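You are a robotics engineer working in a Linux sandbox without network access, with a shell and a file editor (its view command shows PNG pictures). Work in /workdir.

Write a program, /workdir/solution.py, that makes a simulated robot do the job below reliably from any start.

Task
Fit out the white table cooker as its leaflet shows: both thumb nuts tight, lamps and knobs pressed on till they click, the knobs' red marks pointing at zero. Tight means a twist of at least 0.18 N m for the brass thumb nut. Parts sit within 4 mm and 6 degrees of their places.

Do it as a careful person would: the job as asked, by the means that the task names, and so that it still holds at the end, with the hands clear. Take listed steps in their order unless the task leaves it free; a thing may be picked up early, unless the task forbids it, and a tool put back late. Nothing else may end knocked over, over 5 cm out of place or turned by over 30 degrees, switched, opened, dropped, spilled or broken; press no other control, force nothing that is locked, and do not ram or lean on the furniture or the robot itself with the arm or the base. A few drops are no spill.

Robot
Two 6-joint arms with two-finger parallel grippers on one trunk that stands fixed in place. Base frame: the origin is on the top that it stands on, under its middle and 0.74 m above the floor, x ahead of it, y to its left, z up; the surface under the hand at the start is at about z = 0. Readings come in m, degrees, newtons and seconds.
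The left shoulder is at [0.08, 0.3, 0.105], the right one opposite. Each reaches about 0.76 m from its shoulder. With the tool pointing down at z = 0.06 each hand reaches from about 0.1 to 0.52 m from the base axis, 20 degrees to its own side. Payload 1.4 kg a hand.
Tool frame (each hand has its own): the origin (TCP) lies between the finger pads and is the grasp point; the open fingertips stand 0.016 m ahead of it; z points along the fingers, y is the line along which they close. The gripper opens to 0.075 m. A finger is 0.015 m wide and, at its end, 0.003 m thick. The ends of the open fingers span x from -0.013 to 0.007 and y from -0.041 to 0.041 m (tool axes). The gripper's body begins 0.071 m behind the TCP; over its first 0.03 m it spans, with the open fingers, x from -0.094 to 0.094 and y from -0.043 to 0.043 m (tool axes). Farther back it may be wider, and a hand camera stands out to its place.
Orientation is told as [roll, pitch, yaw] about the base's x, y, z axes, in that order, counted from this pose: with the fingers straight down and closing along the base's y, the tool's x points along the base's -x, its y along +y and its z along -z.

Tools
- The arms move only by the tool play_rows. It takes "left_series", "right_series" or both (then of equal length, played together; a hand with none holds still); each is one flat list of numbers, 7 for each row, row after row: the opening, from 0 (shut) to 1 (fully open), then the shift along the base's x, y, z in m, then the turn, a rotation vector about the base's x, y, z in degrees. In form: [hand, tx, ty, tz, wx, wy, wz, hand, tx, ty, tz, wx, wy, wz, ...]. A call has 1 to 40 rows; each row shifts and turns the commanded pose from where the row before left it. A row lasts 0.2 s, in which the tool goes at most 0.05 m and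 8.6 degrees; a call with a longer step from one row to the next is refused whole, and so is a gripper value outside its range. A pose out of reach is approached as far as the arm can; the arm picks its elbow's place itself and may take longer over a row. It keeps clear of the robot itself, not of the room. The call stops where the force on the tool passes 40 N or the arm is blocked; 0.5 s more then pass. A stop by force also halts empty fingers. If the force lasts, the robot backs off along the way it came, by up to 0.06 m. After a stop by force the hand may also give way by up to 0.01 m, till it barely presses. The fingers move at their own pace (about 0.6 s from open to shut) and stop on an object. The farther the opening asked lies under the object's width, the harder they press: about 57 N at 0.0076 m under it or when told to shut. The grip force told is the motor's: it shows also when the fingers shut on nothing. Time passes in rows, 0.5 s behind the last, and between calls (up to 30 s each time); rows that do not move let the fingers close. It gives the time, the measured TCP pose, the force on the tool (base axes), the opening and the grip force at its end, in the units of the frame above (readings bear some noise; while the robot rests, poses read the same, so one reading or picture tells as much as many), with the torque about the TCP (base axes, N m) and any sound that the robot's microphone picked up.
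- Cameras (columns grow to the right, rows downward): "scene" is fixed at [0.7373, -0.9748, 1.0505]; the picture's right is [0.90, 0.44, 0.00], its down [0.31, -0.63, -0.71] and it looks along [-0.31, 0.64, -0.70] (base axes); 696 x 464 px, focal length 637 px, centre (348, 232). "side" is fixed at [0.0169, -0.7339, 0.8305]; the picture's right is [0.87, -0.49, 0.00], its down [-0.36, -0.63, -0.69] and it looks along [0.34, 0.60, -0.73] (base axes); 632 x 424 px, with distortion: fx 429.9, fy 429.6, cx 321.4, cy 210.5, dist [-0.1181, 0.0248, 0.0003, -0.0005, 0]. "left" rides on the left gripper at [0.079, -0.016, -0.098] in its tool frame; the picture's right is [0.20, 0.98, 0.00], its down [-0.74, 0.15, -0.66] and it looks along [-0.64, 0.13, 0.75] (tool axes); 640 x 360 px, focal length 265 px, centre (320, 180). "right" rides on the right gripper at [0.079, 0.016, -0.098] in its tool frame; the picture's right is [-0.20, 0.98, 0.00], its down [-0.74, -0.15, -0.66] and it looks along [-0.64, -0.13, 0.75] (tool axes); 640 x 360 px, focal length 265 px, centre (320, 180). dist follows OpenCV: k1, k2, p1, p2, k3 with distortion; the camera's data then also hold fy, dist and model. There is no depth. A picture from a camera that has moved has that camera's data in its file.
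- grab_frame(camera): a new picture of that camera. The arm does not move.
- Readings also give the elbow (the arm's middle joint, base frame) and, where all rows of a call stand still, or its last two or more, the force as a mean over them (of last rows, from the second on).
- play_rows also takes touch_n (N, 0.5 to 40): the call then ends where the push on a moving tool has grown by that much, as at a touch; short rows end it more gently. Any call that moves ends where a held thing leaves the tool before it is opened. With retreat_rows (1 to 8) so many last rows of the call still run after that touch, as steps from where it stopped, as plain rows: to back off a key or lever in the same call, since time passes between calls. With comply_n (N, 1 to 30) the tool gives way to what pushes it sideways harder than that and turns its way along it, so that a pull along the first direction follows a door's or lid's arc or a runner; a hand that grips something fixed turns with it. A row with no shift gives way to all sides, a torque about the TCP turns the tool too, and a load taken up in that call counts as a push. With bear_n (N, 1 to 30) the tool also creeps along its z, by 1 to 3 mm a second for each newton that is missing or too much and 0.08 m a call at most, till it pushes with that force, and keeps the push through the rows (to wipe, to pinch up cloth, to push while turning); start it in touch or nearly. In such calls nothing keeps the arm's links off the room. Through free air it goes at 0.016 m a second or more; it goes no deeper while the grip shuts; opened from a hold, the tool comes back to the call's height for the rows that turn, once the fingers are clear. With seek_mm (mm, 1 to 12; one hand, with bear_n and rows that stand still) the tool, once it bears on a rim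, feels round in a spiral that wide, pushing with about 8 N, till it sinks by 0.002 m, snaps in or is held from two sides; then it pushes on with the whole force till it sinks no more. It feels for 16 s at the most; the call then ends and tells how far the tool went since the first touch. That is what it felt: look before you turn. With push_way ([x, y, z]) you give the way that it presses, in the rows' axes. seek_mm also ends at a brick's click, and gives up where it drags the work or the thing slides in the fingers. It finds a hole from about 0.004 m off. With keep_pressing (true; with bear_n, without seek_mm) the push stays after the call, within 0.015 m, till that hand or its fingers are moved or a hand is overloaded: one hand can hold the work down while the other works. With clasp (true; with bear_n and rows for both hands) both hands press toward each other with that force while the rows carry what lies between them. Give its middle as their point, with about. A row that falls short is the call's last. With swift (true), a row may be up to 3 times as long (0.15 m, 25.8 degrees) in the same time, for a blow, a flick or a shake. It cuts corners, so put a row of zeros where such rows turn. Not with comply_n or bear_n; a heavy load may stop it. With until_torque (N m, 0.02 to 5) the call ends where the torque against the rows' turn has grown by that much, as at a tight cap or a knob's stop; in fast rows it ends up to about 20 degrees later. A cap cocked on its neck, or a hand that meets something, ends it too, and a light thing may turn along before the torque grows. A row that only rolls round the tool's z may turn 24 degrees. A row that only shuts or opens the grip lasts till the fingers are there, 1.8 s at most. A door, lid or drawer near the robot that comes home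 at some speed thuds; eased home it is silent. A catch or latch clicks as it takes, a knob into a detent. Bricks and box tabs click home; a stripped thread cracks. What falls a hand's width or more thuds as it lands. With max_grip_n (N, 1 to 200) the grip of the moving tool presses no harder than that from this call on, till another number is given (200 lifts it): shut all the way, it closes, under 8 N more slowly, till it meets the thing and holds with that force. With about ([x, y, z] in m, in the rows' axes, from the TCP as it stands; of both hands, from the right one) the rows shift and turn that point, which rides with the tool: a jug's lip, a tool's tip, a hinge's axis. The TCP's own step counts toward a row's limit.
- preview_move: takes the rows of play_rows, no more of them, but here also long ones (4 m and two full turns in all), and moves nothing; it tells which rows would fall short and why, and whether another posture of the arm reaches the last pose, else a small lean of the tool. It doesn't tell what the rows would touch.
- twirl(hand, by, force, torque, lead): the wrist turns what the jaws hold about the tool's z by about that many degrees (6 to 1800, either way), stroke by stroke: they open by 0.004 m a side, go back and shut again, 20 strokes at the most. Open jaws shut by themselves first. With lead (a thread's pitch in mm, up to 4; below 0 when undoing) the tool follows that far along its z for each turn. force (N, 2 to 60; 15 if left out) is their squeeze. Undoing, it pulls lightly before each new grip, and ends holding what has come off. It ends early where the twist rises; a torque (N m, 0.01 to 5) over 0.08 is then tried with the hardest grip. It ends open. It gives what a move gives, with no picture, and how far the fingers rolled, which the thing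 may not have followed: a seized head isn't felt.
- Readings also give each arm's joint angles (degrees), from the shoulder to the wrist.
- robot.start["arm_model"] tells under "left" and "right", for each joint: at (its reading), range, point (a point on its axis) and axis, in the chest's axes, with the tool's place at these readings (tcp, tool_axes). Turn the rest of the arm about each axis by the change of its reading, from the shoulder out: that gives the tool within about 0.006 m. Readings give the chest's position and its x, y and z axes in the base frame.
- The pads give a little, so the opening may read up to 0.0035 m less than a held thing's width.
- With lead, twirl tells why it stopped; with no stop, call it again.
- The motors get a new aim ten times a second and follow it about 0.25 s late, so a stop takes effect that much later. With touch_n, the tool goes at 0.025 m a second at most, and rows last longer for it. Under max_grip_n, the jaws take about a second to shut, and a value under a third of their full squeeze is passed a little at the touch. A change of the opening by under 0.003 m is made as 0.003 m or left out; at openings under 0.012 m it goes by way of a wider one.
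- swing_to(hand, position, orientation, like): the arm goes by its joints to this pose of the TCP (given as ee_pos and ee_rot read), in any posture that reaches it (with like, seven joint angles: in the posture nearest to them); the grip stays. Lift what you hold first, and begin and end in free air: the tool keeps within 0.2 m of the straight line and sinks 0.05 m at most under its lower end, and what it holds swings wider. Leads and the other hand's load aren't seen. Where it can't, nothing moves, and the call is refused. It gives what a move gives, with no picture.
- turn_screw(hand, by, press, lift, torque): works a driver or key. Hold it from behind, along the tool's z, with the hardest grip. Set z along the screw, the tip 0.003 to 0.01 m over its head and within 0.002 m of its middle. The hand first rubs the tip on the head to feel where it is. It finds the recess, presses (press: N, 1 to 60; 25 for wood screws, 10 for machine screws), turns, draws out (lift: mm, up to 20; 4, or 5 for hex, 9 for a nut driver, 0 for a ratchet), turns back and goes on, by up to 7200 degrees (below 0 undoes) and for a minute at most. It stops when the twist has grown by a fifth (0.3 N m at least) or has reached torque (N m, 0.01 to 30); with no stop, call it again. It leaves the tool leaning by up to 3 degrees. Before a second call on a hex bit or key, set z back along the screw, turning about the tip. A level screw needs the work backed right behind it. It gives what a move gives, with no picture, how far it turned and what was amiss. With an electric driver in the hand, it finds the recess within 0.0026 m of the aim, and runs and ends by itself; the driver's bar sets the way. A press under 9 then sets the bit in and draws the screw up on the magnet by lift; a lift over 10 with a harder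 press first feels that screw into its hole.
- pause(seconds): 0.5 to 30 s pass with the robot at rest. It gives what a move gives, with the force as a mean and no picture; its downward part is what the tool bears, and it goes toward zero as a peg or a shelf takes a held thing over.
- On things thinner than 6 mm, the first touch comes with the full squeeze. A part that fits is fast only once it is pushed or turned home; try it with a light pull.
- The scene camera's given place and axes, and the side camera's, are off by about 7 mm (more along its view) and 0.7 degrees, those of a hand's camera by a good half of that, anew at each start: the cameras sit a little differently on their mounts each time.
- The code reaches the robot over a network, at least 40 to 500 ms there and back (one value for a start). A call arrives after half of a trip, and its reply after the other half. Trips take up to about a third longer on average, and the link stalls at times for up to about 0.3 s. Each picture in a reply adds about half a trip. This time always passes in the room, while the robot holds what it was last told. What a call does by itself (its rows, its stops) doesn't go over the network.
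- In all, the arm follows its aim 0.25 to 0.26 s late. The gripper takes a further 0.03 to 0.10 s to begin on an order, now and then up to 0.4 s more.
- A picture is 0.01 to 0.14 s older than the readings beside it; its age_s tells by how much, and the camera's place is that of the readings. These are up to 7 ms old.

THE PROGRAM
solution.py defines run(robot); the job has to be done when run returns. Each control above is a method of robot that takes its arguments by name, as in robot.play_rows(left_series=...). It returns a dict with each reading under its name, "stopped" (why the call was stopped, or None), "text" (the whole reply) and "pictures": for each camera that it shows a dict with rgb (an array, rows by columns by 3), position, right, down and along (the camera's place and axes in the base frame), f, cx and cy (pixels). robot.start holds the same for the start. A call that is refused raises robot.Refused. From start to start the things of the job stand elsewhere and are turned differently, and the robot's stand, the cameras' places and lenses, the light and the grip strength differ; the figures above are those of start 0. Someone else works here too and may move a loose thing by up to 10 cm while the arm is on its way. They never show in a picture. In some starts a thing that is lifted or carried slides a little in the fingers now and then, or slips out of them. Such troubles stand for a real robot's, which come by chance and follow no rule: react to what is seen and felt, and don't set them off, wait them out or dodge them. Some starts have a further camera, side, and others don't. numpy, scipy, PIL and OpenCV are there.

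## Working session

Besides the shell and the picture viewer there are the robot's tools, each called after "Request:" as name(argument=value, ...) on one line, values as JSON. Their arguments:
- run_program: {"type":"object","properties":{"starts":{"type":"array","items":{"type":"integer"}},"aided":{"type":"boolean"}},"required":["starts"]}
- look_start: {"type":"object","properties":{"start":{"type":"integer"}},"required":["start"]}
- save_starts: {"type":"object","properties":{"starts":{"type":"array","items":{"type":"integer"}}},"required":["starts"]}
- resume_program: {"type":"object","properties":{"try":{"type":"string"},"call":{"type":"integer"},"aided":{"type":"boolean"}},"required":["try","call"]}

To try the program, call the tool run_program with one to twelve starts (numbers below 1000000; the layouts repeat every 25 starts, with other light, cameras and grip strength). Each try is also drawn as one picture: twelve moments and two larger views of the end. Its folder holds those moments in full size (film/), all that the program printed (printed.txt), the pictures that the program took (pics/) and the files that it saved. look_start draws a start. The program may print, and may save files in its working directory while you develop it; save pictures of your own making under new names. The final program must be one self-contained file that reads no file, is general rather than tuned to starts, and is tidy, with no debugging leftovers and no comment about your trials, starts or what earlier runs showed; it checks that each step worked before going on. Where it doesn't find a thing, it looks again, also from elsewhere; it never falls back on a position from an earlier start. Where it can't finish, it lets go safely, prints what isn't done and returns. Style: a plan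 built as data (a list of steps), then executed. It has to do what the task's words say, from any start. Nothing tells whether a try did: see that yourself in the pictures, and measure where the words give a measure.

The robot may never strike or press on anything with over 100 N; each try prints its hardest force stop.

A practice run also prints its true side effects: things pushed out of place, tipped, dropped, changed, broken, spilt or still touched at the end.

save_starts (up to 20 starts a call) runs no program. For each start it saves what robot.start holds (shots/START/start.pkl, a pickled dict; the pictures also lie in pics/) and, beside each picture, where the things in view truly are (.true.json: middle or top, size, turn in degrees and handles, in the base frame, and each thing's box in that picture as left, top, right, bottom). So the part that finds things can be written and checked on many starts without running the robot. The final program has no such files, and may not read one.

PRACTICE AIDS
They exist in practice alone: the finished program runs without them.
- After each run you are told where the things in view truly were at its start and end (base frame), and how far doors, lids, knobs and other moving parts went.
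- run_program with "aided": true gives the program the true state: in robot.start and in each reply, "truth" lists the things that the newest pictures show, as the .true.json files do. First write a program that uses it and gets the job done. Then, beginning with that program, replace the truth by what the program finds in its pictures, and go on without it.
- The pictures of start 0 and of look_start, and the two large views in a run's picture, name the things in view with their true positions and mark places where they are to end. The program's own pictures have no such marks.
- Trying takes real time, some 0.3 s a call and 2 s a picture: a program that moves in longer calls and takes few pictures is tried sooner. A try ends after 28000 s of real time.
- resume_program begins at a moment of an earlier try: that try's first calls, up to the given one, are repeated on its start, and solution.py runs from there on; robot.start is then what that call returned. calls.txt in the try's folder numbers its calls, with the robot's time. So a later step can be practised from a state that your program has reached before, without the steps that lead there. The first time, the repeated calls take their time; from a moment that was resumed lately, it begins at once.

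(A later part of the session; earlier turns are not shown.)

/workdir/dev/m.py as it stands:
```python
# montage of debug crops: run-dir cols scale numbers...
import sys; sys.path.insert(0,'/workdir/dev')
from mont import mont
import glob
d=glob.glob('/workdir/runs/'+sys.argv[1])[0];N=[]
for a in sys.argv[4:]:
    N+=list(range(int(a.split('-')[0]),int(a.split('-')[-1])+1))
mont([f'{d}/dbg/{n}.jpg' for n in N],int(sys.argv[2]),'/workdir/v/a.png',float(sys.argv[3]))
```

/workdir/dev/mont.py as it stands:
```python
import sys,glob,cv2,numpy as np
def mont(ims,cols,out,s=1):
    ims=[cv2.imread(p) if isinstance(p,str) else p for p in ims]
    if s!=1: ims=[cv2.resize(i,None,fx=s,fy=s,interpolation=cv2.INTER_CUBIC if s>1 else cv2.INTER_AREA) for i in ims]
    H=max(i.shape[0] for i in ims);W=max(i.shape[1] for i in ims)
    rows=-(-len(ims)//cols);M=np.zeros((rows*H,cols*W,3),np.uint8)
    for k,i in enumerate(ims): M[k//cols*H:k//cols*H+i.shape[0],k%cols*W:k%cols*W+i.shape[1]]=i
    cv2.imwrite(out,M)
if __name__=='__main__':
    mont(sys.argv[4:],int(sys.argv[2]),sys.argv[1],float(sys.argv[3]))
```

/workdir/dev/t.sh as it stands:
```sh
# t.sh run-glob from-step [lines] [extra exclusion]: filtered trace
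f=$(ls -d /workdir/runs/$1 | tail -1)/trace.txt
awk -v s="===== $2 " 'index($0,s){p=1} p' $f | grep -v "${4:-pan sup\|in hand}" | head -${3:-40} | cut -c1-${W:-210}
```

```bash
cd /workdir; for s in 101 102 106; do W=170 sh dev/t.sh 022_start$s 6 24 "pan sup\|marks"; echo; done;  W=170 sh dev/t.sh 022_start101 9 16 "pan sup\|marks"
```

```text
 381 ===== 6 fit capacitor try 1 t 791 real 1816
 387 inspect capacitor (np.float64(0.59), '[0.4 0.1 0.1 | 0.0 0.0 -2.1]', array([ 1.,  0., -0.])) ['#88', '#89', '#90']
 387 plan capacitor ['-9.00 right', '-9.00 left', '0.53 left'] tilt 23
 389 track capacitor sup 0.65/0.63 n 83 mean 4.6 merit 1.10 moved [1.2 0.3 -0.0 | -0.0 0.0 -1.0] #91
 390 grip off [0.5 1.1 0.3 | 0.0 -0.0 -0.2]
 391 width 25.5 of 26.0 force 26 [0.7 2.5 0.3 | -0.3 -0.0 0.0]
 393 track capacitor sup 0.87/0.88 n 45 mean 4.2 merit 1.29 moved [-0.1 -0.4 -1.6 | -2.2 -0.2 0.1] #92
 393 in hand 1 [1.0 0.1 1.3 | 0.3 2.1 -0.3]
 393 goal quality -9.0
 393 stopover 0.929196178638606 [0.342 0.442 0.008]
 394 TROUBLE the left arm was stopped: stopped in row 5 (left hand): the held thing left the tool; the commanded pose is now the measured one 
 394 ===== 6 fit capacitor try 2 t 819 real 1847
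 409 rescan [0.29  0.488] missing ['orange lamp'] ['#93', '#94', '#95', '#96', '#97', '#98']
 415 inspect capacitor (np.float64(0.49), '[-1.0 -1.0 0.2 | -0.0 0.0 2.4]', array([0., 1., 0.])) ['#99', '#100', '#101']
 415 plan capacitor ['-9.00 right', '-9.00 left', '0.75 left'] tilt 30
 417 track capacitor sup 0.71/0.75 n 76 mean 4.3 merit 1.17 moved [0.3 2.0 -0.1 | -0.0 0.0 3.3] #102
 418 grip off [-0.0 0.4 0.6 | 0.1 -0.2 0.3]
 419 width 14.3 of 15.0 force 28 [0.1 0.7 1.9 | -0.1 -0.2 0.2]
 421 track capacitor sup 0.94/0.93 n 23 mean 3.2 merit 1.26 moved [0.0 0.1 -0.4 | -0.3 -0.2 0.0] #103
 421 in hand 1 [0.1 -0.0 0.4 | 0.1 0.3 -0.1]
 421 goal quality -9.0
 421 stopover 1.0 [0.334 0.314 0.008]
 426 track capacitor sup 0.26/0.55 n 38 mean 4.5 merit 0.95 moved [1.3 -6.2 0.0 | 0.0 0.0 5.3] #104
 426 plan capacitor ['-9.00 right', '1.49 left'] tilt 8

 192 ===== 6 fit capacitor try 1 t 396 real 1215
 192 plan capacitor ['-9.00 right', '1.49 left'] tilt 7
 195 track capacitor sup 0.87/0.87 n 69 mean 4.5 merit 1.32 moved [0.0 -1.0 -0.0 | -0.0 -0.0 0.3] #36
 196 grip off [-0.2 -1.3 -0.4 | 0.1 0.0 -0.0]
 197 width 14.3 of 15.0 force 30 [-0.2 -1.7 1.0 | 0.1 0.0 -0.0]
 199 track capacitor sup 0.83/0.85 n 34 mean 3.2 merit 1.16 moved [0.1 -0.4 -0.2 | -0.8 -0.3 -0.3] #37
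 199 in hand 1 [-0.4 0.1 0.2 | -0.2 -0.8 0.4]
 199 goal quality 1.2
 201 track capacitor sup 0.80/0.79 n 32 mean 2.5 merit 1.04 moved [0.1 -0.3 -0.2 | -0.0 -0.2 -0.4] #38
 201 in hand 1 [-0.3 0.1 0.3 | -0.2 -0.0 0.4]
 204 dab 0 hover [-0.7 -3.2  5. ] aim [0. 0.] landed [ 0.1 -0.1  0.8] [ 0.6 -0.8 -0.1] [0.1, -0.7, 4.3]
 205 track capacitor sup 0.66/0.64 n 32 mean 2.1 merit 0.86 moved [0.2 -0.1 -0.9 | -0.5 -0.4 -0.3] #39
 205 in hand 1 [-0.0 0.2 0.9 | -0.3 -0.5 0.3]
 205 seen [1.2 1.5 5.0 | 0.1 -0.8 0.2] high 5.2 early 2 
 208 dab 1 hover [ 3.  -1.8 10.6] aim [0. 0.] landed [ 0.5  0.9 -0.8] [ 0.4 -0.5  0.1] [-0.6, 0.7, 2.9]
 211 dab 2 hover [ 2.2 -0.7 11.2] aim [-0.25 -0.25] landed [-0.9 -1.  -1. ] [-0.  0. -0.] [-0.7, 1.2, 3.3]
 214 dab 3 hover [ 0.8 -4.   8.4] aim [ 0.25 -0.25] landed [ 1.7 -0.7 -0.8] [ 0.7 -0.1  0.1] [-0.4, 1.1, 2.6]
 217 dab 4 hover [ 3.5 -2.8  9.6] aim [-0.25  0.  ] landed [ 1.  -1.  -0.6] [ 0.8  0.5 -0.1] [-1.6, 1.0, 2.3]
 220 dab 5 hover [ 2.1 -3.1  6. ] aim [-0.5   0.25] landed [-1.   0.9 -1.3] [ 1.5  1.1 -0. ] [0.7, 0.2, 3.7]
 223 dab 6 hover [-1.3 -0.1  7.2] aim [-0.25 -0.25] landed [-1.   0.1 -0.4] [ 1.4  0.9 -0.1] [-0.4, 1.1, 4.0]
 224 track capacitor sup 0.46/0.47 n 32 mean 2.1 merit 0.68 moved [0.2 0.6 -0.5 | -0.1 -0.3 -0.4] #40
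 224 in hand 1 [0.6 0.2 0.4 | -0.3 -0.1 0.5]
 224 seen [-0.1 1.7 6.1 | 1.8 0.9 -0.2] high 6.7 early 2 
 227 dab 7 hover [ 0.4 -0.8  6.6] aim [ 0.  -0.5] landed [-0.2 -1.  -0.5] [ 0.   0.1 -0. ] [-1.2, 0.8, 1.5]

 237 ===== 6 fit capacitor try 1 t 566 real 1589
 237 plan capacitor ['-9.00 right', '1.49 left'] tilt 7
 240 track capacitor sup 0.71/0.72 n 73 mean 4.8 merit 1.20 moved [1.1 0.4 -0.1 | 0.0 -0.0 0.8] #56
 241 grip off [-0.2 -0.3 0.8 | 0.4 0.1 -0.1]
 242 width 14.4 of 15.0 force 29 [-0.3 -0.2 2.1 | 0.2 -0.1 -0.3]
 244 track capacitor sup 0.77/0.78 n 32 mean 4.2 merit 1.19 moved [0.4 -0.1 -0.5 | 0.2 -0.6 0.3] #57
 244 in hand 1 [0.2 -0.4 0.5 | 0.5 -0.2 -0.4]
 244 goal quality 1.25
 246 track capacitor sup 0.72/0.68 n 30 mean 2.3 merit 0.94 moved [-0.2 -0.1 -0.5 | -1.0 0.2 0.1] #58
 246 in hand 1 [0.0 -0.2 0.5 | 0.2 -1.0 -0.2]
 248 dab 0 hover [ 1.6 -1.5  7.7] aim [0. 0.] landed [1.1 0.1 0.5] [-0.2 -0.2 -0.1] [-0.3, -0.2, 4.8]
 249 track capacitor sup 0.58/0.60 n 32 mean 1.9 merit 0.79 moved [-0.1 0.1 -0.5 | 0.1 -0.0 0.0] #59
 249 in hand 1 [0.2 -0.1 0.5 | -0.0 0.1 0.0]
 249 seen [0.8 -0.4 6.5 | 0.9 -0.4 -0.3] high 6.8 early 2 
 252 dab 1 hover [ 2.2 -1.7  9.3] aim [-0.5   0.25] landed [-2.3  0.7  0.1] [ 1.1  0.2 -0.2] [-2.4, 2.9, 2.8]
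 255 dab 2 hover [-1.  -0.7  9.4] aim [-0.25  0.25] landed [ 0.3 -0.4 -3.9] [ 1.5 -0.2 -0.1] [1.3, 0.1, 1.1]
 257 track capacitor sup 0.74/0.73 n 15 mean 1.3 merit 0.85 moved [0.0 2.0 -0.6 | 3.4 -0.1 0.0] #60
 257 in hand 1 [2.0 -0.0 0.3 | -0.0 3.4 -0.0]
 257 seen [0.7 1.5 -0.5 | 4.1 -0.0 -0.3] high 0.4 early 2 IN
 259 TROUBLE the left arm was stopped: stopped in row 3 (left hand): the held thing left the tool; the commanded pose is now the measured one 
 259 ===== 6 fit capacitor try 2 t 603 real 1631
 268 inspect capacitor (np.float64(0.7), '[-0.4 -0.8 1.2 | 0.0 6.1 -179.6]', array([-0., -0.,  1.])) ['#61', '#62', '#63']
 268 plan capacitor ['1.49 right', '1.49 left'] tilt 7
 271 track capacitor sup 0.64/0.64 n 54 mean 3.7 merit 1.01 moved [-0.3 1.4 -0.0 | 0.0 -0.0 -1.3] #64

 561 ===== 9 fit left regulator try 1 t 1098 real 2314
 561 plan energy regulator ['-9.00 right', '1.50 left'] tilt 0
 563 track energy regulator sup 0.74/0.73 n 283 mean 3.3 merit 1.04 moved [-0.1 -0.9 0.2 | 0.3 0.3 -0.1] #125
 564 grip off [-0.9 -1.2 -1.8 | 0.2 0.2 -0.0]
 565 width 33.6 of 34.0 force 26 [-0.8 -0.8 0.7 | -0.1 0.1 -0.1]
 567 track energy regulator sup 0.66/0.66 n 183 mean 3.3 merit 0.98 moved [0.1 -0.3 -0.4 | 0.8 0.6 0.5] #126
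 567 in hand 1 [0.3 0.1 0.4 | 0.0 -1.0 -0.6]
 567 goal quality 1.5
 568 TROUBLE the left arm was stopped: stopped in row 5 (left hand): the held thing left the tool; the commanded pose is now the measured one 
 568 ===== 9 fit left regulator try 2 t 1114 real 2334
 583 rescan [0.462 0.434] missing ['orange lamp'] ['#127', '#128', '#129', '#130', '#131', '#132']
 583 plan energy regulator ['-9.00 right', '1.50 left'] tilt 0
 585 track energy regulator sup 0.74/0.74 n 282 mean 3.8 merit 1.10 moved [0.5 0.3 0.2 | 0.3 0.3 -0.1] #133
 586 grip off [-0.1 0.2 -2.1 | 0.3 0.2 -0.3]
 588 grip off [-0.2 -1.2 -2.9 | 0.2 0.1 0.0]
 590 grip off [0.4 -0.0 1.7 | 0.2 -0.1 0.2]
```

```bash
cd /workdir; awk '$1>=230 && $1<=262' runs/022_start102/trace.txt | grep -v "pan sup\|marks" | cut -c1-170; echo; awk '$1>=430 && $1<=475' runs/022_start100/trace.txt | grep -v "pan sup\|marks" | cut -c1-170 | tail -22; echo;  awk '$1>=170 && $1<=200' runs/022_start103/trace.txt | grep -v "pan sup\|marks" | cut -c1-170 | tail -14; echo;  awk '$1>=225 && $1<=270' runs/022_start104/trace.txt | grep -v "pan sup\|marks" | cut -c1-170; echo; awk '$1>=118 && $1<=165' runs/022_start107/trace.txt | grep -v "pan sup\|marks" | cut -c1-170;
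```

```text
 230 dab 8 hover [ 1.5 -2.8  7.9] aim [ 0.25 -0.25] landed [-0.  -0.1  0. ] [ 0.6  0.2 -0. ] [-0.8, -0.1, 0.5]
 233 dab 9 hover [ 1.4 -1.9 11.3] aim [-1.25  0.  ] landed [-2.3  0.2 -6.2] [ 1.4  1.2 -0. ] [0.2, -0.3, -0.5]
 235 track capacitor sup 0.52/0.58 n 17 mean 2.1 merit 0.78 moved [-0.0 0.6 -0.5 | -0.3 0.0 -0.1] #41
 235 in hand 1 [0.6 -0.0 0.4 | 0.0 -0.3 0.1]
 235 seen [-1.5 0.1 -1.3 | 0.3 0.7 0.4] high -1.1 early 2 IN
 237 TROUBLE the left arm was stopped: stopped in row 3 (left hand): the held thing left the tool; the commanded pose is now the measured one 
 237 ===== 6 fit capacitor try 2 t 470 real 1312
 237 plan capacitor ['1.21 right', '1.29 left'] tilt 15
 241 track capacitor sup 0.70/0.73 n 54 mean 4.2 merit 1.14 moved [2.5 1.5 -0.1 | 0.0 -0.0 -0.6] #42
 242 grip off [-1.7 0.2 -2.9 | 0.1 -0.2 0.2]
 244 grip off [-1.5 -0.9 -1.4 | -0.3 -0.1 0.1]
 245 width 14.3 of 15.0 force 26 [-0.3 -1.5 0.4 | 0.0 0.1 -0.1]
 247 track capacitor sup 0.57/0.75 n 30 mean 1.9 merit 0.90 moved [-0.1 -3.0 1.0 | 0.1 0.2 0.1] #43
 247 in hand 1 [-3.2 -0.0 -0.2 | 0.2 0.1 -0.1]
 247 goal quality 1.36
 249 track capacitor sup 0.52/0.79 n 30 mean 1.8 merit 0.93 moved [-0.0 -3.4 1.3 | -1.0 -0.0 -0.1] #44
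 249 in hand 1 [-3.6 0.1 -0.4 | -0.0 -1.0 0.1]
 251 dab 0 hover [ 5.6 -0.4 12.2] aim [0. 0.] landed [ 1.4 -0.5  0.5] [-0.4  0.6 -0.1] [-1.5, 2.0, 2.4]
 252 track capacitor sup 0.62/0.61 n 22 mean 1.5 merit 0.75 moved [-0.0 -2.8 0.9 | -2.7 -0.1 -0.1] #45
 252 in hand 1 [-2.9 0.1 -0.2 | -0.1 -2.7 0.2]
 252 seen [-0.0 -1.0 4.9 | -2.3 0.6 -0.4] high 5.5 early 0 
 254 dab 1 hover [2.2 0.2 6.2] aim [0.  0.5] landed [ 0.3  2.  -0.9] [-0.2  0.4  0.1] [-2.9, 1.4, 1.2]
 257 dab 2 hover [ 1.6 -0.9 12.6] aim [0.   0.25] landed [-1.7  1.7 -1.7] [-0.5  0.6  0.1] [-2.8, 2.4, 2.2]
 260 dab 3 hover [-0.2  1.   8. ] aim [0.   0.25] landed [-1.2  0.6 -4.3] [-0.9  0.8 -0. ] [-0.2, 0.6, 0.7]
 262 track capacitor sup 0.69/0.68 n 16 mean 0.9 merit 0.77 moved [-0.0 -2.7 0.9 | -2.8 -0.1 -0.1] #46
 262 in hand 1 [-2.9 0.0 -0.2 | -0.1 -2.8 0.1]
 262 seen [-0.6 -0.4 -1.8 | -0.8 0.3 0.0] high -1.6 early 0 IN

 451 width 23.3 of 26.0 force 27 [-0.4 0.7 2.2 | -0.1 0.4 0.1]
 453 track thumb nut sup 0.74/0.76 n 47 mean 2.1 merit 0.96 moved [-0.5 -0.7 -0.4 | -1.4 0.6 0.8] #126
 453 in hand 1 [0.8 0.2 0.4 | -0.1 1.5 -0.8]
 453 goal quality -9.0
 453 stopover 0.8984620739267115 [0.13  0.171 0.008]
 459 track thumb nut sup 0.59/0.59 n 86 mean 1.5 merit 0.74 moved [1.8 1.6 -0.1 | 0.0 -0.0 -1.0] #127
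 459 plan thumb nut ['1.50 right', '0.02 left'] tilt 0
 462 track thumb nut sup 0.76/0.76 n 81 mean 1.8 merit 0.93 moved [1.3 -0.4 -0.2 | -0.0 -0.0 0.5] #128
 463 grip off [-0.2 1.3 -5.9 | -0.1 0.1 0.1]
 465 grip off [0.0 -1.5 -6.7 | 0.6 0.1 -0.1]
 467 grip off [-0.3 -0.1 -5.5 | 0.3 0.1 0.2]
 468 TROUBLE the fingers do not get down round the thumb nut 
 468 ===== 14 fit right thumb nut try 3 t 959 real 1963
 468 plan thumb nut ['-9.00 right', '0.02 left', '0.75 left'] tilt 0
 469 BIAS RESET [-0.037 -0.181  3.69  -3.597  0.641  0.028]
 471 track thumb nut sup 0.88/0.87 n 87 mean 4.1 merit 1.28 moved [0.2 0.4 -0.0 | 0.0 -0.0 2.3] #129
 472 grip off [-0.1 0.1 0.1 | 0.2 0.1 0.1]
 473 width 25.1 of 26.0 force 28 [-0.9 -1.2 1.8 | 0.4 -0.0 0.2]
 475 track thumb nut sup 0.77/0.77 n 48 mean 1.2 merit 0.87 moved [-0.3 -1.2 -0.5 | 1.8 -0.5 0.2] #130
 475 in hand 1 [-1.2 0.1 0.5 | 0.0 1.8 -0.2]
 475 goal quality -9.0
 475 stopover 0.9877012933794052 [ 0.126 -0.057  0.008]

 187 ===== 4 fit spring 5 try 2 t 450 real 1275
 187 plan support spring ['1.50 right', '-9.00 left'] tilt 0
 189 track support spring sup 0.61/0.61 n 59 mean 4.3 merit 1.04 moved [0.6 -0.9 -0.0 | -0.0 0.0 -1.9] #33
 190 grip off [-0.6 0.3 -0.5 | -0.1 -0.1 -0.3]
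 191 width 13.6 of 15.0 force 28 [-0.4 0.0 1.6 | 0.3 -0.1 -0.1]
 193 track support spring sup 0.97/0.97 n 15 mean 5.5 merit 1.52 moved [-0.8 -0.7 -0.3 | -1.8 2.1 -0.1] #34
 193 in hand 1 [-1.1 0.1 0.3 | -0.1 -2.7 0.2]
 193 goal quality 1.5
 195 track support spring sup 0.96/0.95 n 15 mean 1.5 merit 1.10 moved [0.2 -0.9 -0.1 | -2.0 -0.7 -0.0] #35
 195 in hand 1 [-0.9 -0.3 0.0 | 0.6 -2.1 0.0]
 197 dab 0 hover [2.4 1.  7.7] aim [0. 0.] landed [-0.5 -1.2 -8.1] [-0.9  1.3 -0.1] [-0.4, -0.6, -0.6]
 199 track support spring sup 0.78/0.77 n 15 mean 2.1 merit 0.99 moved [0.2 -0.8 0.0 | -1.4 -0.4 0.3] #36
 199 in hand 1 [-0.8 -0.3 -0.1 | 0.5 -1.4 -0.3]
 199 seen [-0.3 0.6 -0.1 | 0.7 0.2 0.7] high -0.0 early 0 IN

 228 inspect support spring (np.float64(0.42), '[3.4 -22.0 0.0 | -0.5 -0.1 157.8]', array([ 1.   , -0.002, -0.   ])) ['#32', '#33', '#34']
 228 plan support spring ['-9.00 right', '-9.00 left', '0.62 right'] tilt 23
 230 track support spring sup 0.35/0.49 n 42 mean 2.4 merit 0.69 moved [4.3 4.0 0.0 | -0.0 -0.0 0.9] #35
 231 grip off [-0.4 0.8 -2.5 | -0.1 -0.0 -0.1]
 233 grip off [0.4 -1.5 -2.2 | 0.4 0.2 0.2]
 235 grip off [1.3 -1.1 -2.5 | 0.3 0.3 -0.0]
 236 TROUBLE the fingers do not get down round the support spring 
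 236 ===== 5 fit spring 6 try 2 t 462 real 1293
 242 inspect support spring None ['#36', '#37', '#38']
 254 rescan [ 0.43  -0.416] missing [] ['#39', '#40', '#41', '#42', '#43', '#44']
 254 TROUBLE the support spring was not where it had been 
 254 ===== 5 fit spring 6 try 3 t 489 real 1333
 260 inspect support spring (np.float64(0.36), '[2.9 -1.2 0.0 | 0.0 -1.2 -13.4]', array([1.   , 0.005, 0.   ])) ['#45', '#46', '#47']
 260 plan support spring ['-9.00 right', '-9.00 left', '0.62 right'] tilt 23
 262 track support spring sup 0.75/0.78 n 27 mean 2.1 merit 0.97 moved [-2.6 2.2 -0.0 | -0.0 0.0 4.2] #48
 263 grip off [0.8 0.1 -2.1 | -0.3 0.0 0.2]
 265 grip off [-0.0 -0.9 -0.3 | -0.0 0.0 -0.3]
 266 width 13.4 of 15.0 force 30 [-0.6 -1.4 0.6 | 0.3 -0.1 -0.3]
 268 track support spring sup 0.78/0.77 n 10 mean 1.1 merit 0.87 moved [-0.9 -0.3 -0.1 | -0.2 -0.8 2.8] #49
 268 in hand 1 [-0.3 -0.9 -0.1 | 0.3 -0.2 -2.9]
 268 goal quality -9.0
 268 stopover 0.975002681392023 [ 0.35  -0.354  0.007]

 118 track support spring sup 0.44/0.42 n 56 mean 4.0 merit 0.83 moved [-0.2 1.7 -0.0 | -0.0 -0.0 -1.9] #17
 124 inspect support spring None ['#18', '#19', '#20']
 136 rescan [ 0.424 -0.218] missing [] ['#21', '#22', '#23', '#24', '#25', '#26']
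 136 TROUBLE the support spring was not where it had been 
 136 ===== 2 fit spring 3 try 2 t 303 real 1034
 142 inspect support spring None ['#27', '#28', '#29']
 154 rescan [ 0.425 -0.218] missing ['thumb nut'] ['#30', '#31', '#32', '#33', '#34', '#35']
 154 TROUBLE the support spring was not where it had been 
 154 ===== 2 fit spring 3 try 3 t 335 real 1073
 160 inspect support spring (np.float64(0.36), '[-1.5 0.1 0.1 | 0.1 -1.1 -0.4]', array([ 1.   ,  0.021, -0.   ])) ['#36', '#37', '#38']
 160 plan support spring ['-9.00 right', '-9.00 left', '0.49 right'] tilt 23
 162 track support spring sup 0.38/0.41 n 36 mean 3.5 merit 0.75 moved [1.0 1.8 0.0 | 0.0 -0.0 1.7] #39
 163 grip off [-0.9 1.3 -0.4 | -0.0 0.3 0.2]
 164 width 13.4 of 15.0 force 27 [0.1 2.0 1.8 | -0.1 0.1 0.1]
```

```bash
cd /workdir; python3 dev/m.py 022_start107 7 1.2 17-20 27-29 36-39 && cp v/a.png v/b.png; python3 dev/m.py 022_start104 7 1.2 32-38 45-48; python3 - <<'E'
import cv2,numpy as np
a=cv2.imread('/workdir/v/b.png');b=cv2.imread('/workdir/v/a.png')
w=max(a.shape[1],b.shape[1])
cv2.imwrite('/workdir/v/a.png',np.vstack([np.pad(x,((0,0),(0,w-x.shape[1]),(0,0))) for x in (a,b)]))
E
```

```text
(no output)
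```

View /workdir/v/a.png

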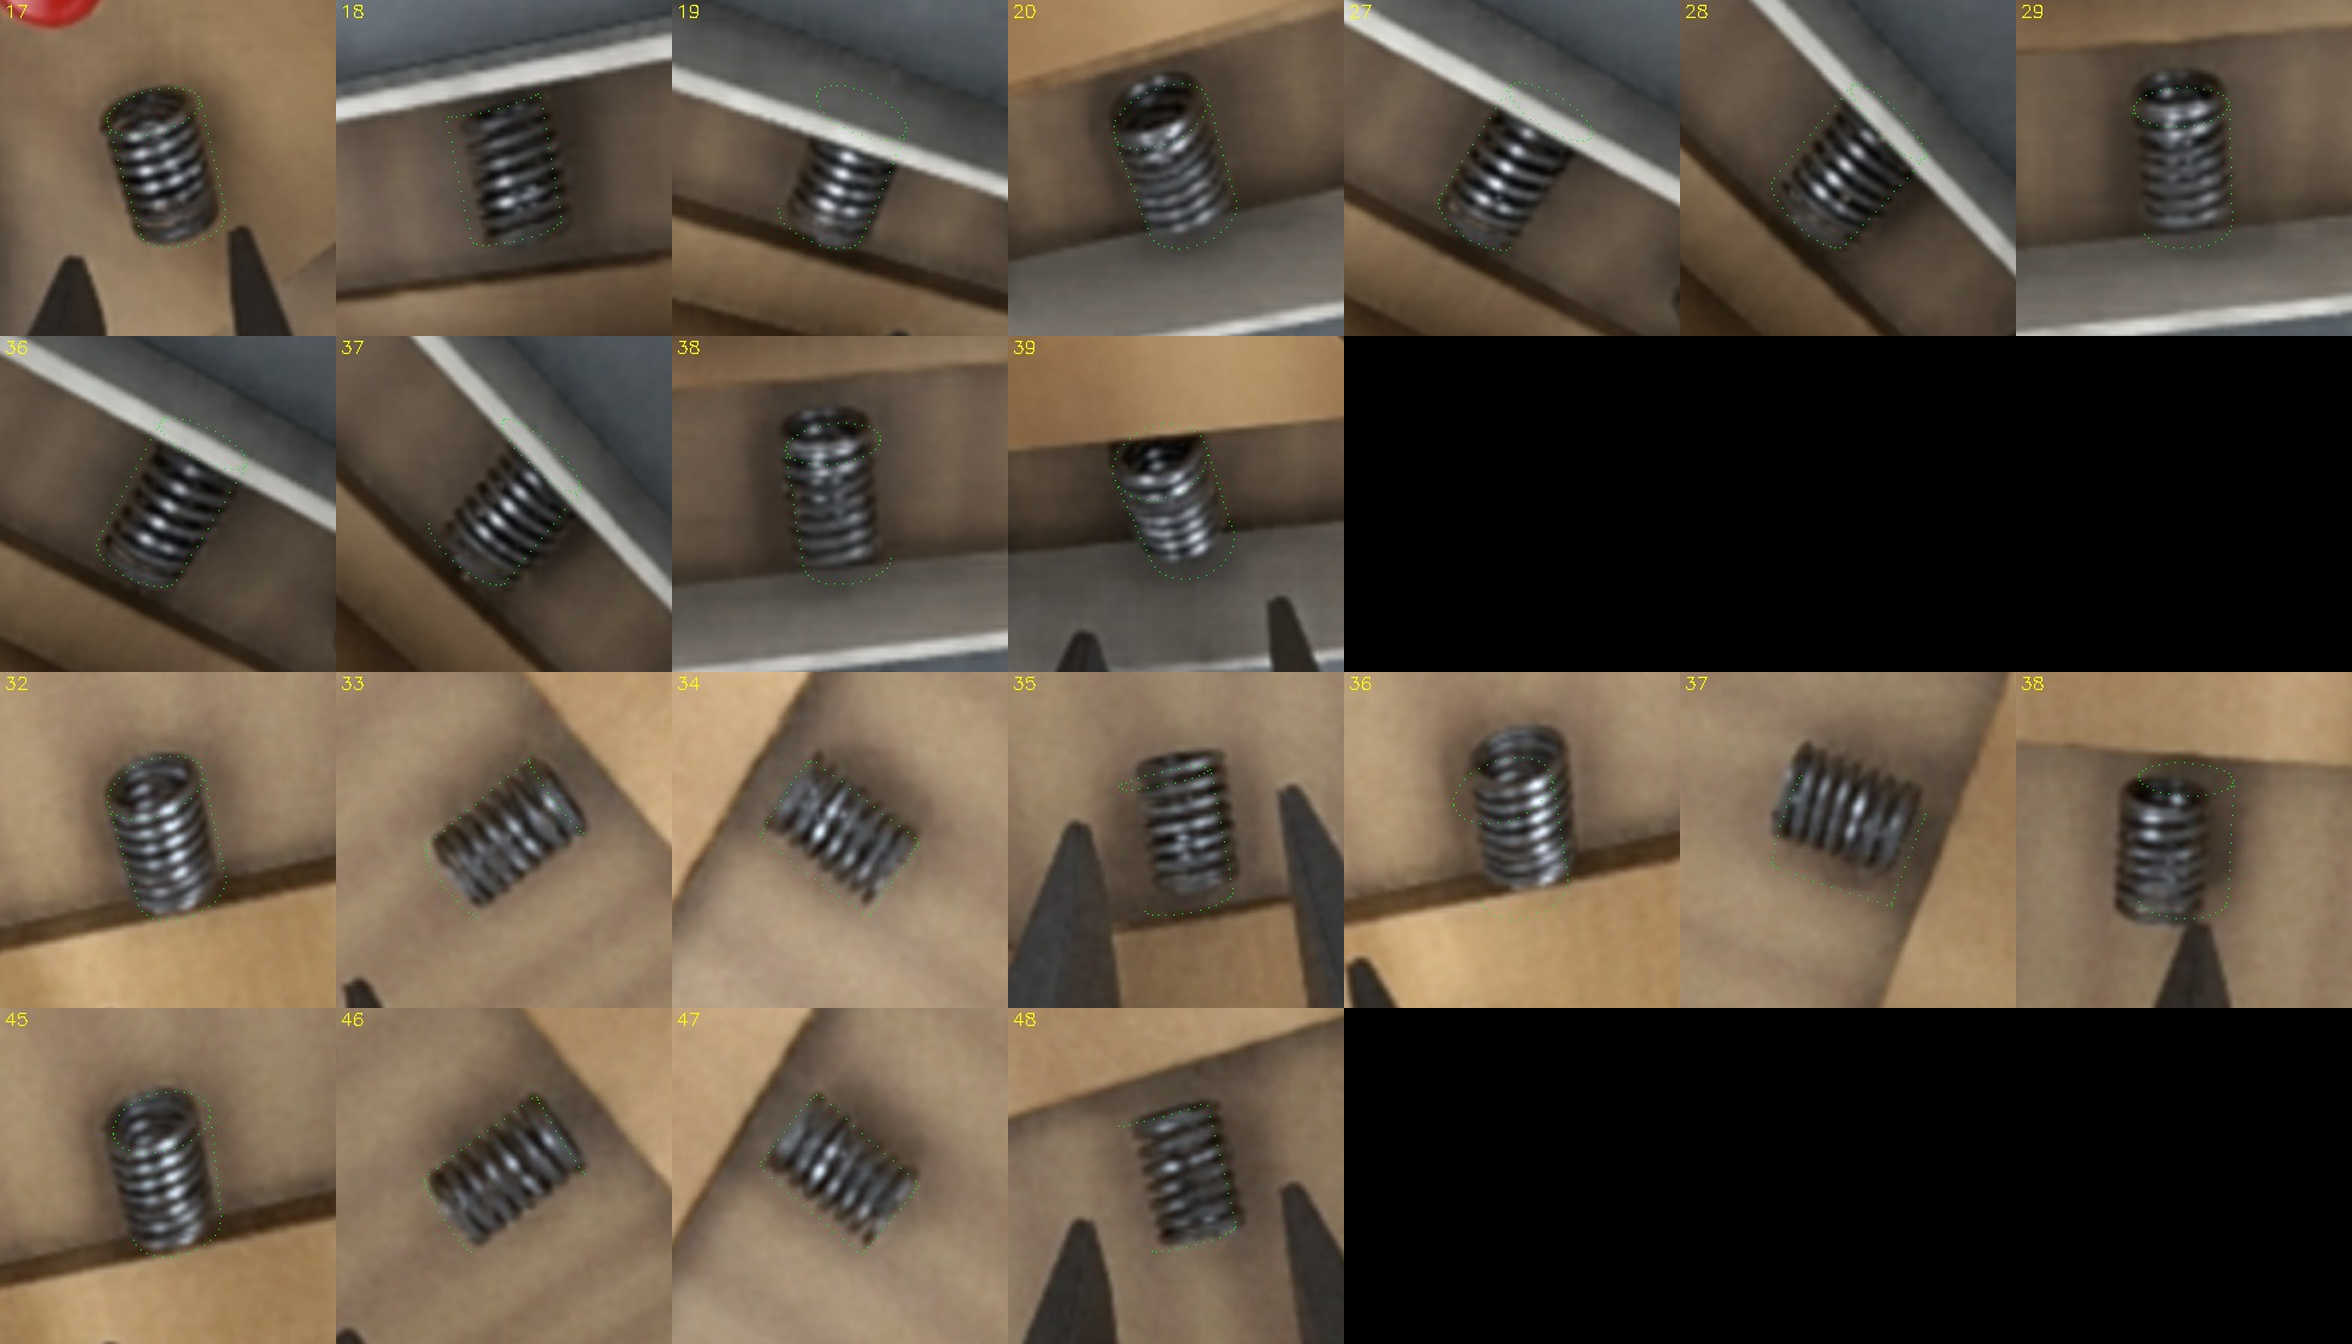

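```bash
cd /workdir; cat src/e_vision.py; cat dev/rec.py; cat dev/lib.py
```

```text
# ------------------------------------------------------------------------------------------------
# Pictures, and fitting shapes to their edges
# ------------------------------------------------------------------------------------------------

def contrast_table():
    """For each pair of paints: the colour direction that tells them apart, the step along it, its certainty."""
    spread = [np.outer(c, c) * shade ** 2 + np.eye(3) * ((tint * c.mean()) ** 2 + 16)
              for c, shade, tint in zip(COLOUR, SHADE, 0.075 + 0.3 * WARMTH)]
    count = len(COLOUR)
    direction, step, sure = np.zeros((count, count, 3)), np.zeros((count, count)), np.zeros((count, count))
    for a, b in itertools.product(range(count), repeat=2):
        change = COLOUR[b] - COLOUR[a]
        best = np.linalg.solve(spread[a] + spread[b], change)
        sure[a, b] = math.sqrt(best @ change)
        direction[a, b] = unit(best if sure[a, b] > 1 else np.ones(3))
        step[a, b] = direction[a, b] @ change if sure[a, b] > 1 else 45
    return direction, step, sure


def tones(rgb):
    """Log brightness, warmth and greenness of colours."""
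    r, g, b = np.moveaxis(np.log(rgb + np.float32(12)), -1, 0)
    return np.stack([(r + g + b) / 3, r - b, g - (r + b) / 2], -1)


TONE_LOW, TONE_STEP, TONE_COUNT = np.array([2.5, -1.4, -0.7]), np.array([0.1, 0.025, 0.0125]), np.array([32, 144, 112])


def likelihood_table():
    """Log likelihood of each tone under each paint, with long tails and a floor."""
    grid = TONE_LOW + (np.indices(TONE_COUNT).reshape(3, -1).T + 0.5) * TONE_STEP
    table = []
    for usual, spread, warming in zip(tones(COLOUR), np.c_[SHADE, WARMTH, GREENNESS], WARMING):
        off = grid - usual
        off[:, 2] -= off[:, 1] * usual[2] * usual[1] / (usual[1] ** 2 + 0.1)
        off[:, 1] -= warming * off[:, 0]
        density = (1 + np.sum((off / spread) ** 2, 1) / 8) ** -5.5 / spread.prod()
        table.append(np.log(density + 0.6).astype(np.float32))
    table[PAINT["room"]] = np.max([table[PAINT[name]] for name in ("room", "table", "board", "edge")], 0)
    return np.array(table)


DIRECTION, STEP, SURE = contrast_table()
LIKELY = likelihood_table()
CREASED = [PAINT[name] for name in ("white", "yellow", "ceramic", "brass")]
MIRRORS = [PAINT[name] for name in ("steel", "shine", "wall", "mirror")]


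def camera_frame(picture):
    axes = Rotation.from_matrix(np.c_[picture["right"], picture["down"], picture["along"]])
    return frame(axes.as_matrix(), picture["position"])


class View:
    """A hand camera's picture with the posture in which it was taken."""

    def __init__(self, arm, picture, way, width):
        self.arm, self.way, self.width = arm, way.copy(), width
        self.q = arm.solve(camera_frame(picture) @ inv(arm.mount_drawn))
        self.image = cv2.GaussianBlur(np.ascontiguousarray(picture["rgb"], np.uint8), (0, 0), 0.6)
        self.size = np.array(self.image.shape[1::-1])
        self.focal, self.centre = picture["f"], np.array([picture["cx"], picture["cy"]]) - 0.5
        self.refresh()

    def refresh(self):
        """Takes over the arm's present calibration and masks the gripper."""
        self.tool = self.arm.tool(self.q, self.way)
        self.frame = self.tool @ self.arm.mount
        self.eye = self.frame[:3, 3]
        mask = np.zeros(self.image.shape[:2], np.uint8)
        for solid in gripper_solids(self.arm.side, self.width):
            corners = self.project(apply(self.tool, np.vstack([solid.low, solid.high])))
            cv2.fillConvexPoly(mask, cv2.convexHull(np.round(corners).clip(-3000, 3000).astype(np.int32)), 1)
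        self.gripper = mask > 0
        self.blocked = cv2.dilate(mask, np.ones((7, 7), np.uint8)) > 0

    def project(self, X):
        local = (X - self.eye) @ self.frame[:3, :3]
        return local[..., :2] / np.maximum(local[..., 2:], 0.005) * self.focal + self.centre

    def rays(self, uv):
        return unit(np.concatenate([(uv - self.centre) / self.focal, uv[..., :1] * 0 + 1], -1) @ self.frame[:3, :3].T)

    def inside(self, uv, border=3):
        return np.all((uv >= border) & (uv < self.size - 1 - border), -1)

    def shows(self, uv, border=3):
        """Which places lie in the picture and clear of the gripper."""
        at = np.round(uv).clip(0, self.size - 1).astype(int)
        return self.inside(uv, border) & ~self.blocked[at[..., 1], at[..., 0]]

    def colours(self, uv):
        flat = uv.reshape(-1, 2).astype(np.float32)
        padded = np.resize(flat, (len(flat) // 1024 + 1, 1024, 2))
        found = cv2.remap(self.image, padded, None, cv2.INTER_LINEAR, borderMode=cv2.BORDER_REPLICATE)
        return found.reshape(-1, 3)[:len(flat)].reshape(uv.shape[:-1] + (3,)) * self.arm.white


def bare_table(view, rays):
    """Stands in for the surroundings where nothing is known of them."""
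    return np.full(len(rays), FAR), np.full(len(rays), PAINT["table"])


class Edges:
    """The edge samples of a shape in one view, each matched with the picture's nearest fitting edge."""

    def __init__(self, view, shape, T, around=bare_table, masked=True):
        self.view = view
        uv = view.project(apply(T, shape.points))
        k, cross, inner, outer = shape.outline(apply(inv(T), view.eye), view.shows(uv) if masked else view.inside(uv))
        X = apply(T, shape.points[k])
        cross = cross @ T[:3, :3].T
        distance = np.linalg.norm(X - view.eye, axis=1)
        depth, paint = around(view, unit(X - view.eye + cross * 0.7 * MM))
        outer = np.where(outer < 0, paint, outer)
        weight = np.where(inner == outer, 0.4 * np.isin(inner, CREASED), np.where(SURE[inner, outer] > 1, 1.0, 0.2))
        weight[np.isin(inner, MIRRORS)] *= 0.3
        use = (depth > distance - 2.5 * MM) & (weight > 0)
        self.index, self.inner, self.outer, self.trust = k[use], inner[use], outer[use], weight[use]
        self.points, self.tangents, self.cross = shape.points[self.index], shape.tangents[self.index], cross[use]

    def match(self, T, reach):
        """Searches up to reach pixels across each sample."""
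        view, X = self.view, apply(T, self.points)
        uv = view.project(X)
        along = unit(view.project(X + self.tangents @ T[:3, :3].T * 1e-4) - uv)
        normal = along[:, ::-1] * [-1, 1]
        normal *= np.sign(np.sum(normal * (view.project(X + self.cross * 1e-4) - uv), 1))[:, None]
        offsets = np.arange(-reach - 1, reach + 1.01, 0.5)
        line = uv[:, None] + offsets[:, None] * normal[:, None]
        profile = view.colours(line + np.array([-1.0, 0, 1])[:, None, None, None] * along[:, None]).mean(0)
        profile = np.einsum("nsc,nc->ns", profile, DIRECTION[self.inner, self.outer])
        slope = profile[:, 2:] - profile[:, :-2]
        slope = np.where(SURE[self.inner, self.outer][:, None] > 1, slope, np.abs(slope))
        enough = np.clip(0.13 * STEP[self.inner, self.outer], 4, 20)[:, None]
        before, here, after = slope[:, :-2], slope[:, 1:-1], slope[:, 2:]
        offsets = offsets[2:-2]
        merit = np.where((here >= before) & (here > after), np.minimum(here, enough + 0.3 * here), 0)
        j = (merit * np.exp(-0.5 * (offsets / reach) ** 2)).argmax(1)
        i = np.arange(len(j))
        a, b, c = before[i, j], here[i, j], after[i, j]
        offset = offsets[j] + (0.25 * (a - c) / np.minimum(a - 2 * b + c, -1e-6)).clip(-0.5, 0.5)
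        self.normal, self.target = normal, uv + offset[:, None] * normal
        self.weight = self.trust * np.clip(merit[i, j] / enough[:, 0], 0, 1) ** 2

    def misfit(self, T):
        """Pixels between samples and their matches, and their change with a step of the pose."""
        view, X = self.view, apply(T, self.points)
        uv = view.project(X)
        depth = (X - view.eye) @ view.frame[:3, 2]
        pull = np.c_[self.normal * view.focal, -np.sum(self.normal * (uv - view.centre), 1)]
        pull = pull @ view.frame[:3, :3].T / depth[:, None]
        return np.sum((uv - self.target) * self.normal, 1), np.c_[pull, np.cross(X - T[:3, 3], pull)]


class Fit:
    """A shape's pose fitted to views; support is the share of its edges that the pictures bear out."""

    def __init__(self, shape, T, views, firmness, reaches, around=bare_table, prior=None, masked=True):
        prior = T if prior is None else prior
        drawn_at = None
        for reach in reaches:
            if drawn_at is None or np.any(np.abs(gap(T, drawn_at)) > np.repeat([1.5 * MM, 3 * DEG], 3)):
                self.edges = [Edges(view, shape, T, around, masked) for view in views]
                self.edges, drawn_at = [e for e in self.edges if len(e.points) > 3], T
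            for e in self.edges:
                e.match(T, reach)
            for _ in range(3):
                H, g = np.zeros((6, 6)), np.zeros(6)
                for e in self.edges:
                    misfit, slopes = e.misfit(T)
                    weight = e.weight / (1 + (misfit / max(reach / 3, 0.8)) ** 2) ** 2 / max(1, reach / 3) ** 2
                    H += slopes.T @ (slopes * weight[:, None])
                    g += slopes.T @ (weight * misfit)
                T = moved(T, -np.linalg.solve(H + firmness, g + firmness @ gap(T, prior)))
        self.pose, self.information = T, H
        self.count = sum(e.trust.sum() for e in self.edges)
        borne = sum(np.sum(e.weight * np.exp(-0.5 * e.misfit(T)[0] ** 2)) for e in self.edges)
        self.support = borne / (self.count + 1e-9)


def sighting(view, shape, T, doubt, reaches, guess=np.zeros(6), **options):
    """Where the camera truly was, told by a shape at the known pose T: frame, information and the fit."""
    lever = np.eye(6)
    lever[:3, 3:] = np.cross(np.eye(3), T[:3, 3] - view.eye).T
    back = np.linalg.inv(lever)
    fit = Fit(shape, moved(T, -lever @ guess), [view], back.T @ np.linalg.inv(doubt) @ back, reaches, prior=T, **options)
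    return T @ inv(fit.pose) @ view.frame, lever.T @ fit.information @ lever / 0.8 ** 2, fit
# logging wrapper round the robot (development only)
import pickle,cv2,numpy as np,time
class Log:
    def __init__(s,robot,path='log.pkl'):
        s._r=robot;s.start=robot.start;s.Refused=robot.Refused;s._f=open(path,'wb');s.n=0;s._put('start',{},robot.start)
    def _put(s,n,k,r):
        r=dict(r)
        if 'pictures' in r: r['pictures']={c:{**p,'rgb':cv2.imencode('.png',np.asarray(p['rgb']),[cv2.IMWRITE_PNG_COMPRESSION,1])[1]} for c,p in r['pictures'].items()}
        pickle.dump((n,k,r),s._f);s._f.flush()
    def note(s,**k): s._put('note',k,{})
    def __getattr__(s,n):
        def f(**k):
            try: r=getattr(s._r,n)(**k)
            except s.Refused as e: s._put(n,k,{'refused':str(e)});raise
            s.n+=1;s._put(n,k,r);return r
        return f
def read(d,pics=True):
    out=[]
    with open(d+'/log.pkl','rb') as f:
        while True:
            try: n,k,r=pickle.load(f)
            except Exception: break
            if pics:
                for p in r.get('pictures',{}).values(): p['rgb']=cv2.imdecode(p['rgb'],1)
            out.append((n,k,r))
    return out
# loads the src modules into one namespace
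import traceback,sys,glob,pickle,json,time,os; sys.path.insert(0,'/workdir/dev')
from mont import mont
for _f in sorted(glob.glob('/workdir/src/[a-z]_*.py')): exec(compile(open(_f).read(),_f,'exec'))
np.set_printoptions(precision=3,suppress=True,linewidth=170)
def bgr(i): return np.ascontiguousarray(i[...,::-1])
KINDS={k.name:k for k in [PAN,BOARD,RACK,REST,STAND,BENCH,*PARTS]}
def _kind(n): return KINDS[n]
SLOTS={s[1].name:s[1] for s in PLAN}
def _step(n): return SLOTS[n]
Kind.__reduce__=lambda s:(_kind,(s.name,))
Slot.__reduce__=lambda s:(_step,(s.name,))
Hand.__getstate__=lambda s:{k:v for k,v in s.__dict__.items() if k not in('robot',)}
DEV=type('D',(),dict(out=None,n=0,robot=None))
def mmdeg(s): return '['+' '.join('%.1f'%v for v in np.asarray(s)[:3]/MM)+' | '+' '.join('%.1f'%v for v in np.asarray(s)[3:]/DEG)+']'
def trace(*a):
    print('%4d'%(DEV.robot.n if DEV.robot else 0),*a,file=DEV.out or sys.stdout,flush=True)
def draw(view,things,s=1,col=(0,255,0)):
    im=bgr((view.image*view.arm.white).clip(0,255).astype(np.uint8))
    if s!=1: im=cv2.resize(im,None,fx=s,fy=s,interpolation=cv2.INTER_CUBIC)
    for th in things:
        sh,T=th.kind.shape,th.pose
        k=sh.outline(apply(inv(T),view.eye))[0];X=apply(T,sh.points[k]);X=X[(X-view.eye)@view.frame[:3,2]>.02]
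        for u in (view.project(X)+.5)*s-.5:
            if 0<=u[0]<im.shape[1]-1 and 0<=u[1]<im.shape[0]-1: im[int(u[1]+.5),int(u[0]+.5)]=col
    return im
def crop(w,things,X,half=.03,size=300):
    u=w.project(np.array(X));s=size/2/(half/max((X-w.eye)@w.frame[:3,2],.02)*w.focal)
    im=cv2.warpAffine(bgr((w.image*w.arm.white).clip(0,255).astype(np.uint8)),np.array([[s,0,size/2-u[0]*s],[0,s,size/2-u[1]*s]]),(size,size),flags=cv2.INTER_CUBIC)
    for th in things:
        sh,T=th.kind.shape,th.pose
        for p in (w.project(apply(T,sh.points[sh.outline(apply(inv(T),w.eye))[0]]))-u)*s+size/2:
            if 0<=p[0]<size-1 and 0<=p[1]<size-1: im[int(p[1]+.5),int(p[0]+.5)]=(0,255,0)
    return im
def show(view,things,close=True):
    if not DEV.out: return ''
    DEV.n+=1;os.makedirs('dbg',exist_ok=True)
    im=crop(view,things,things[0].middle,things[0].kind.shape.reach+.014,280) if close and things[0].kind.shape.reach<.05 else draw(view,things)
    cv2.putText(im,str(DEV.n),(3,14),0,.5,(0,255,255),1);cv2.imwrite('dbg/%d.jpg'%DEV.n,im,[cv2.IMWRITE_JPEG_QUALITY,92]);return '#%d'%DEV.n
```

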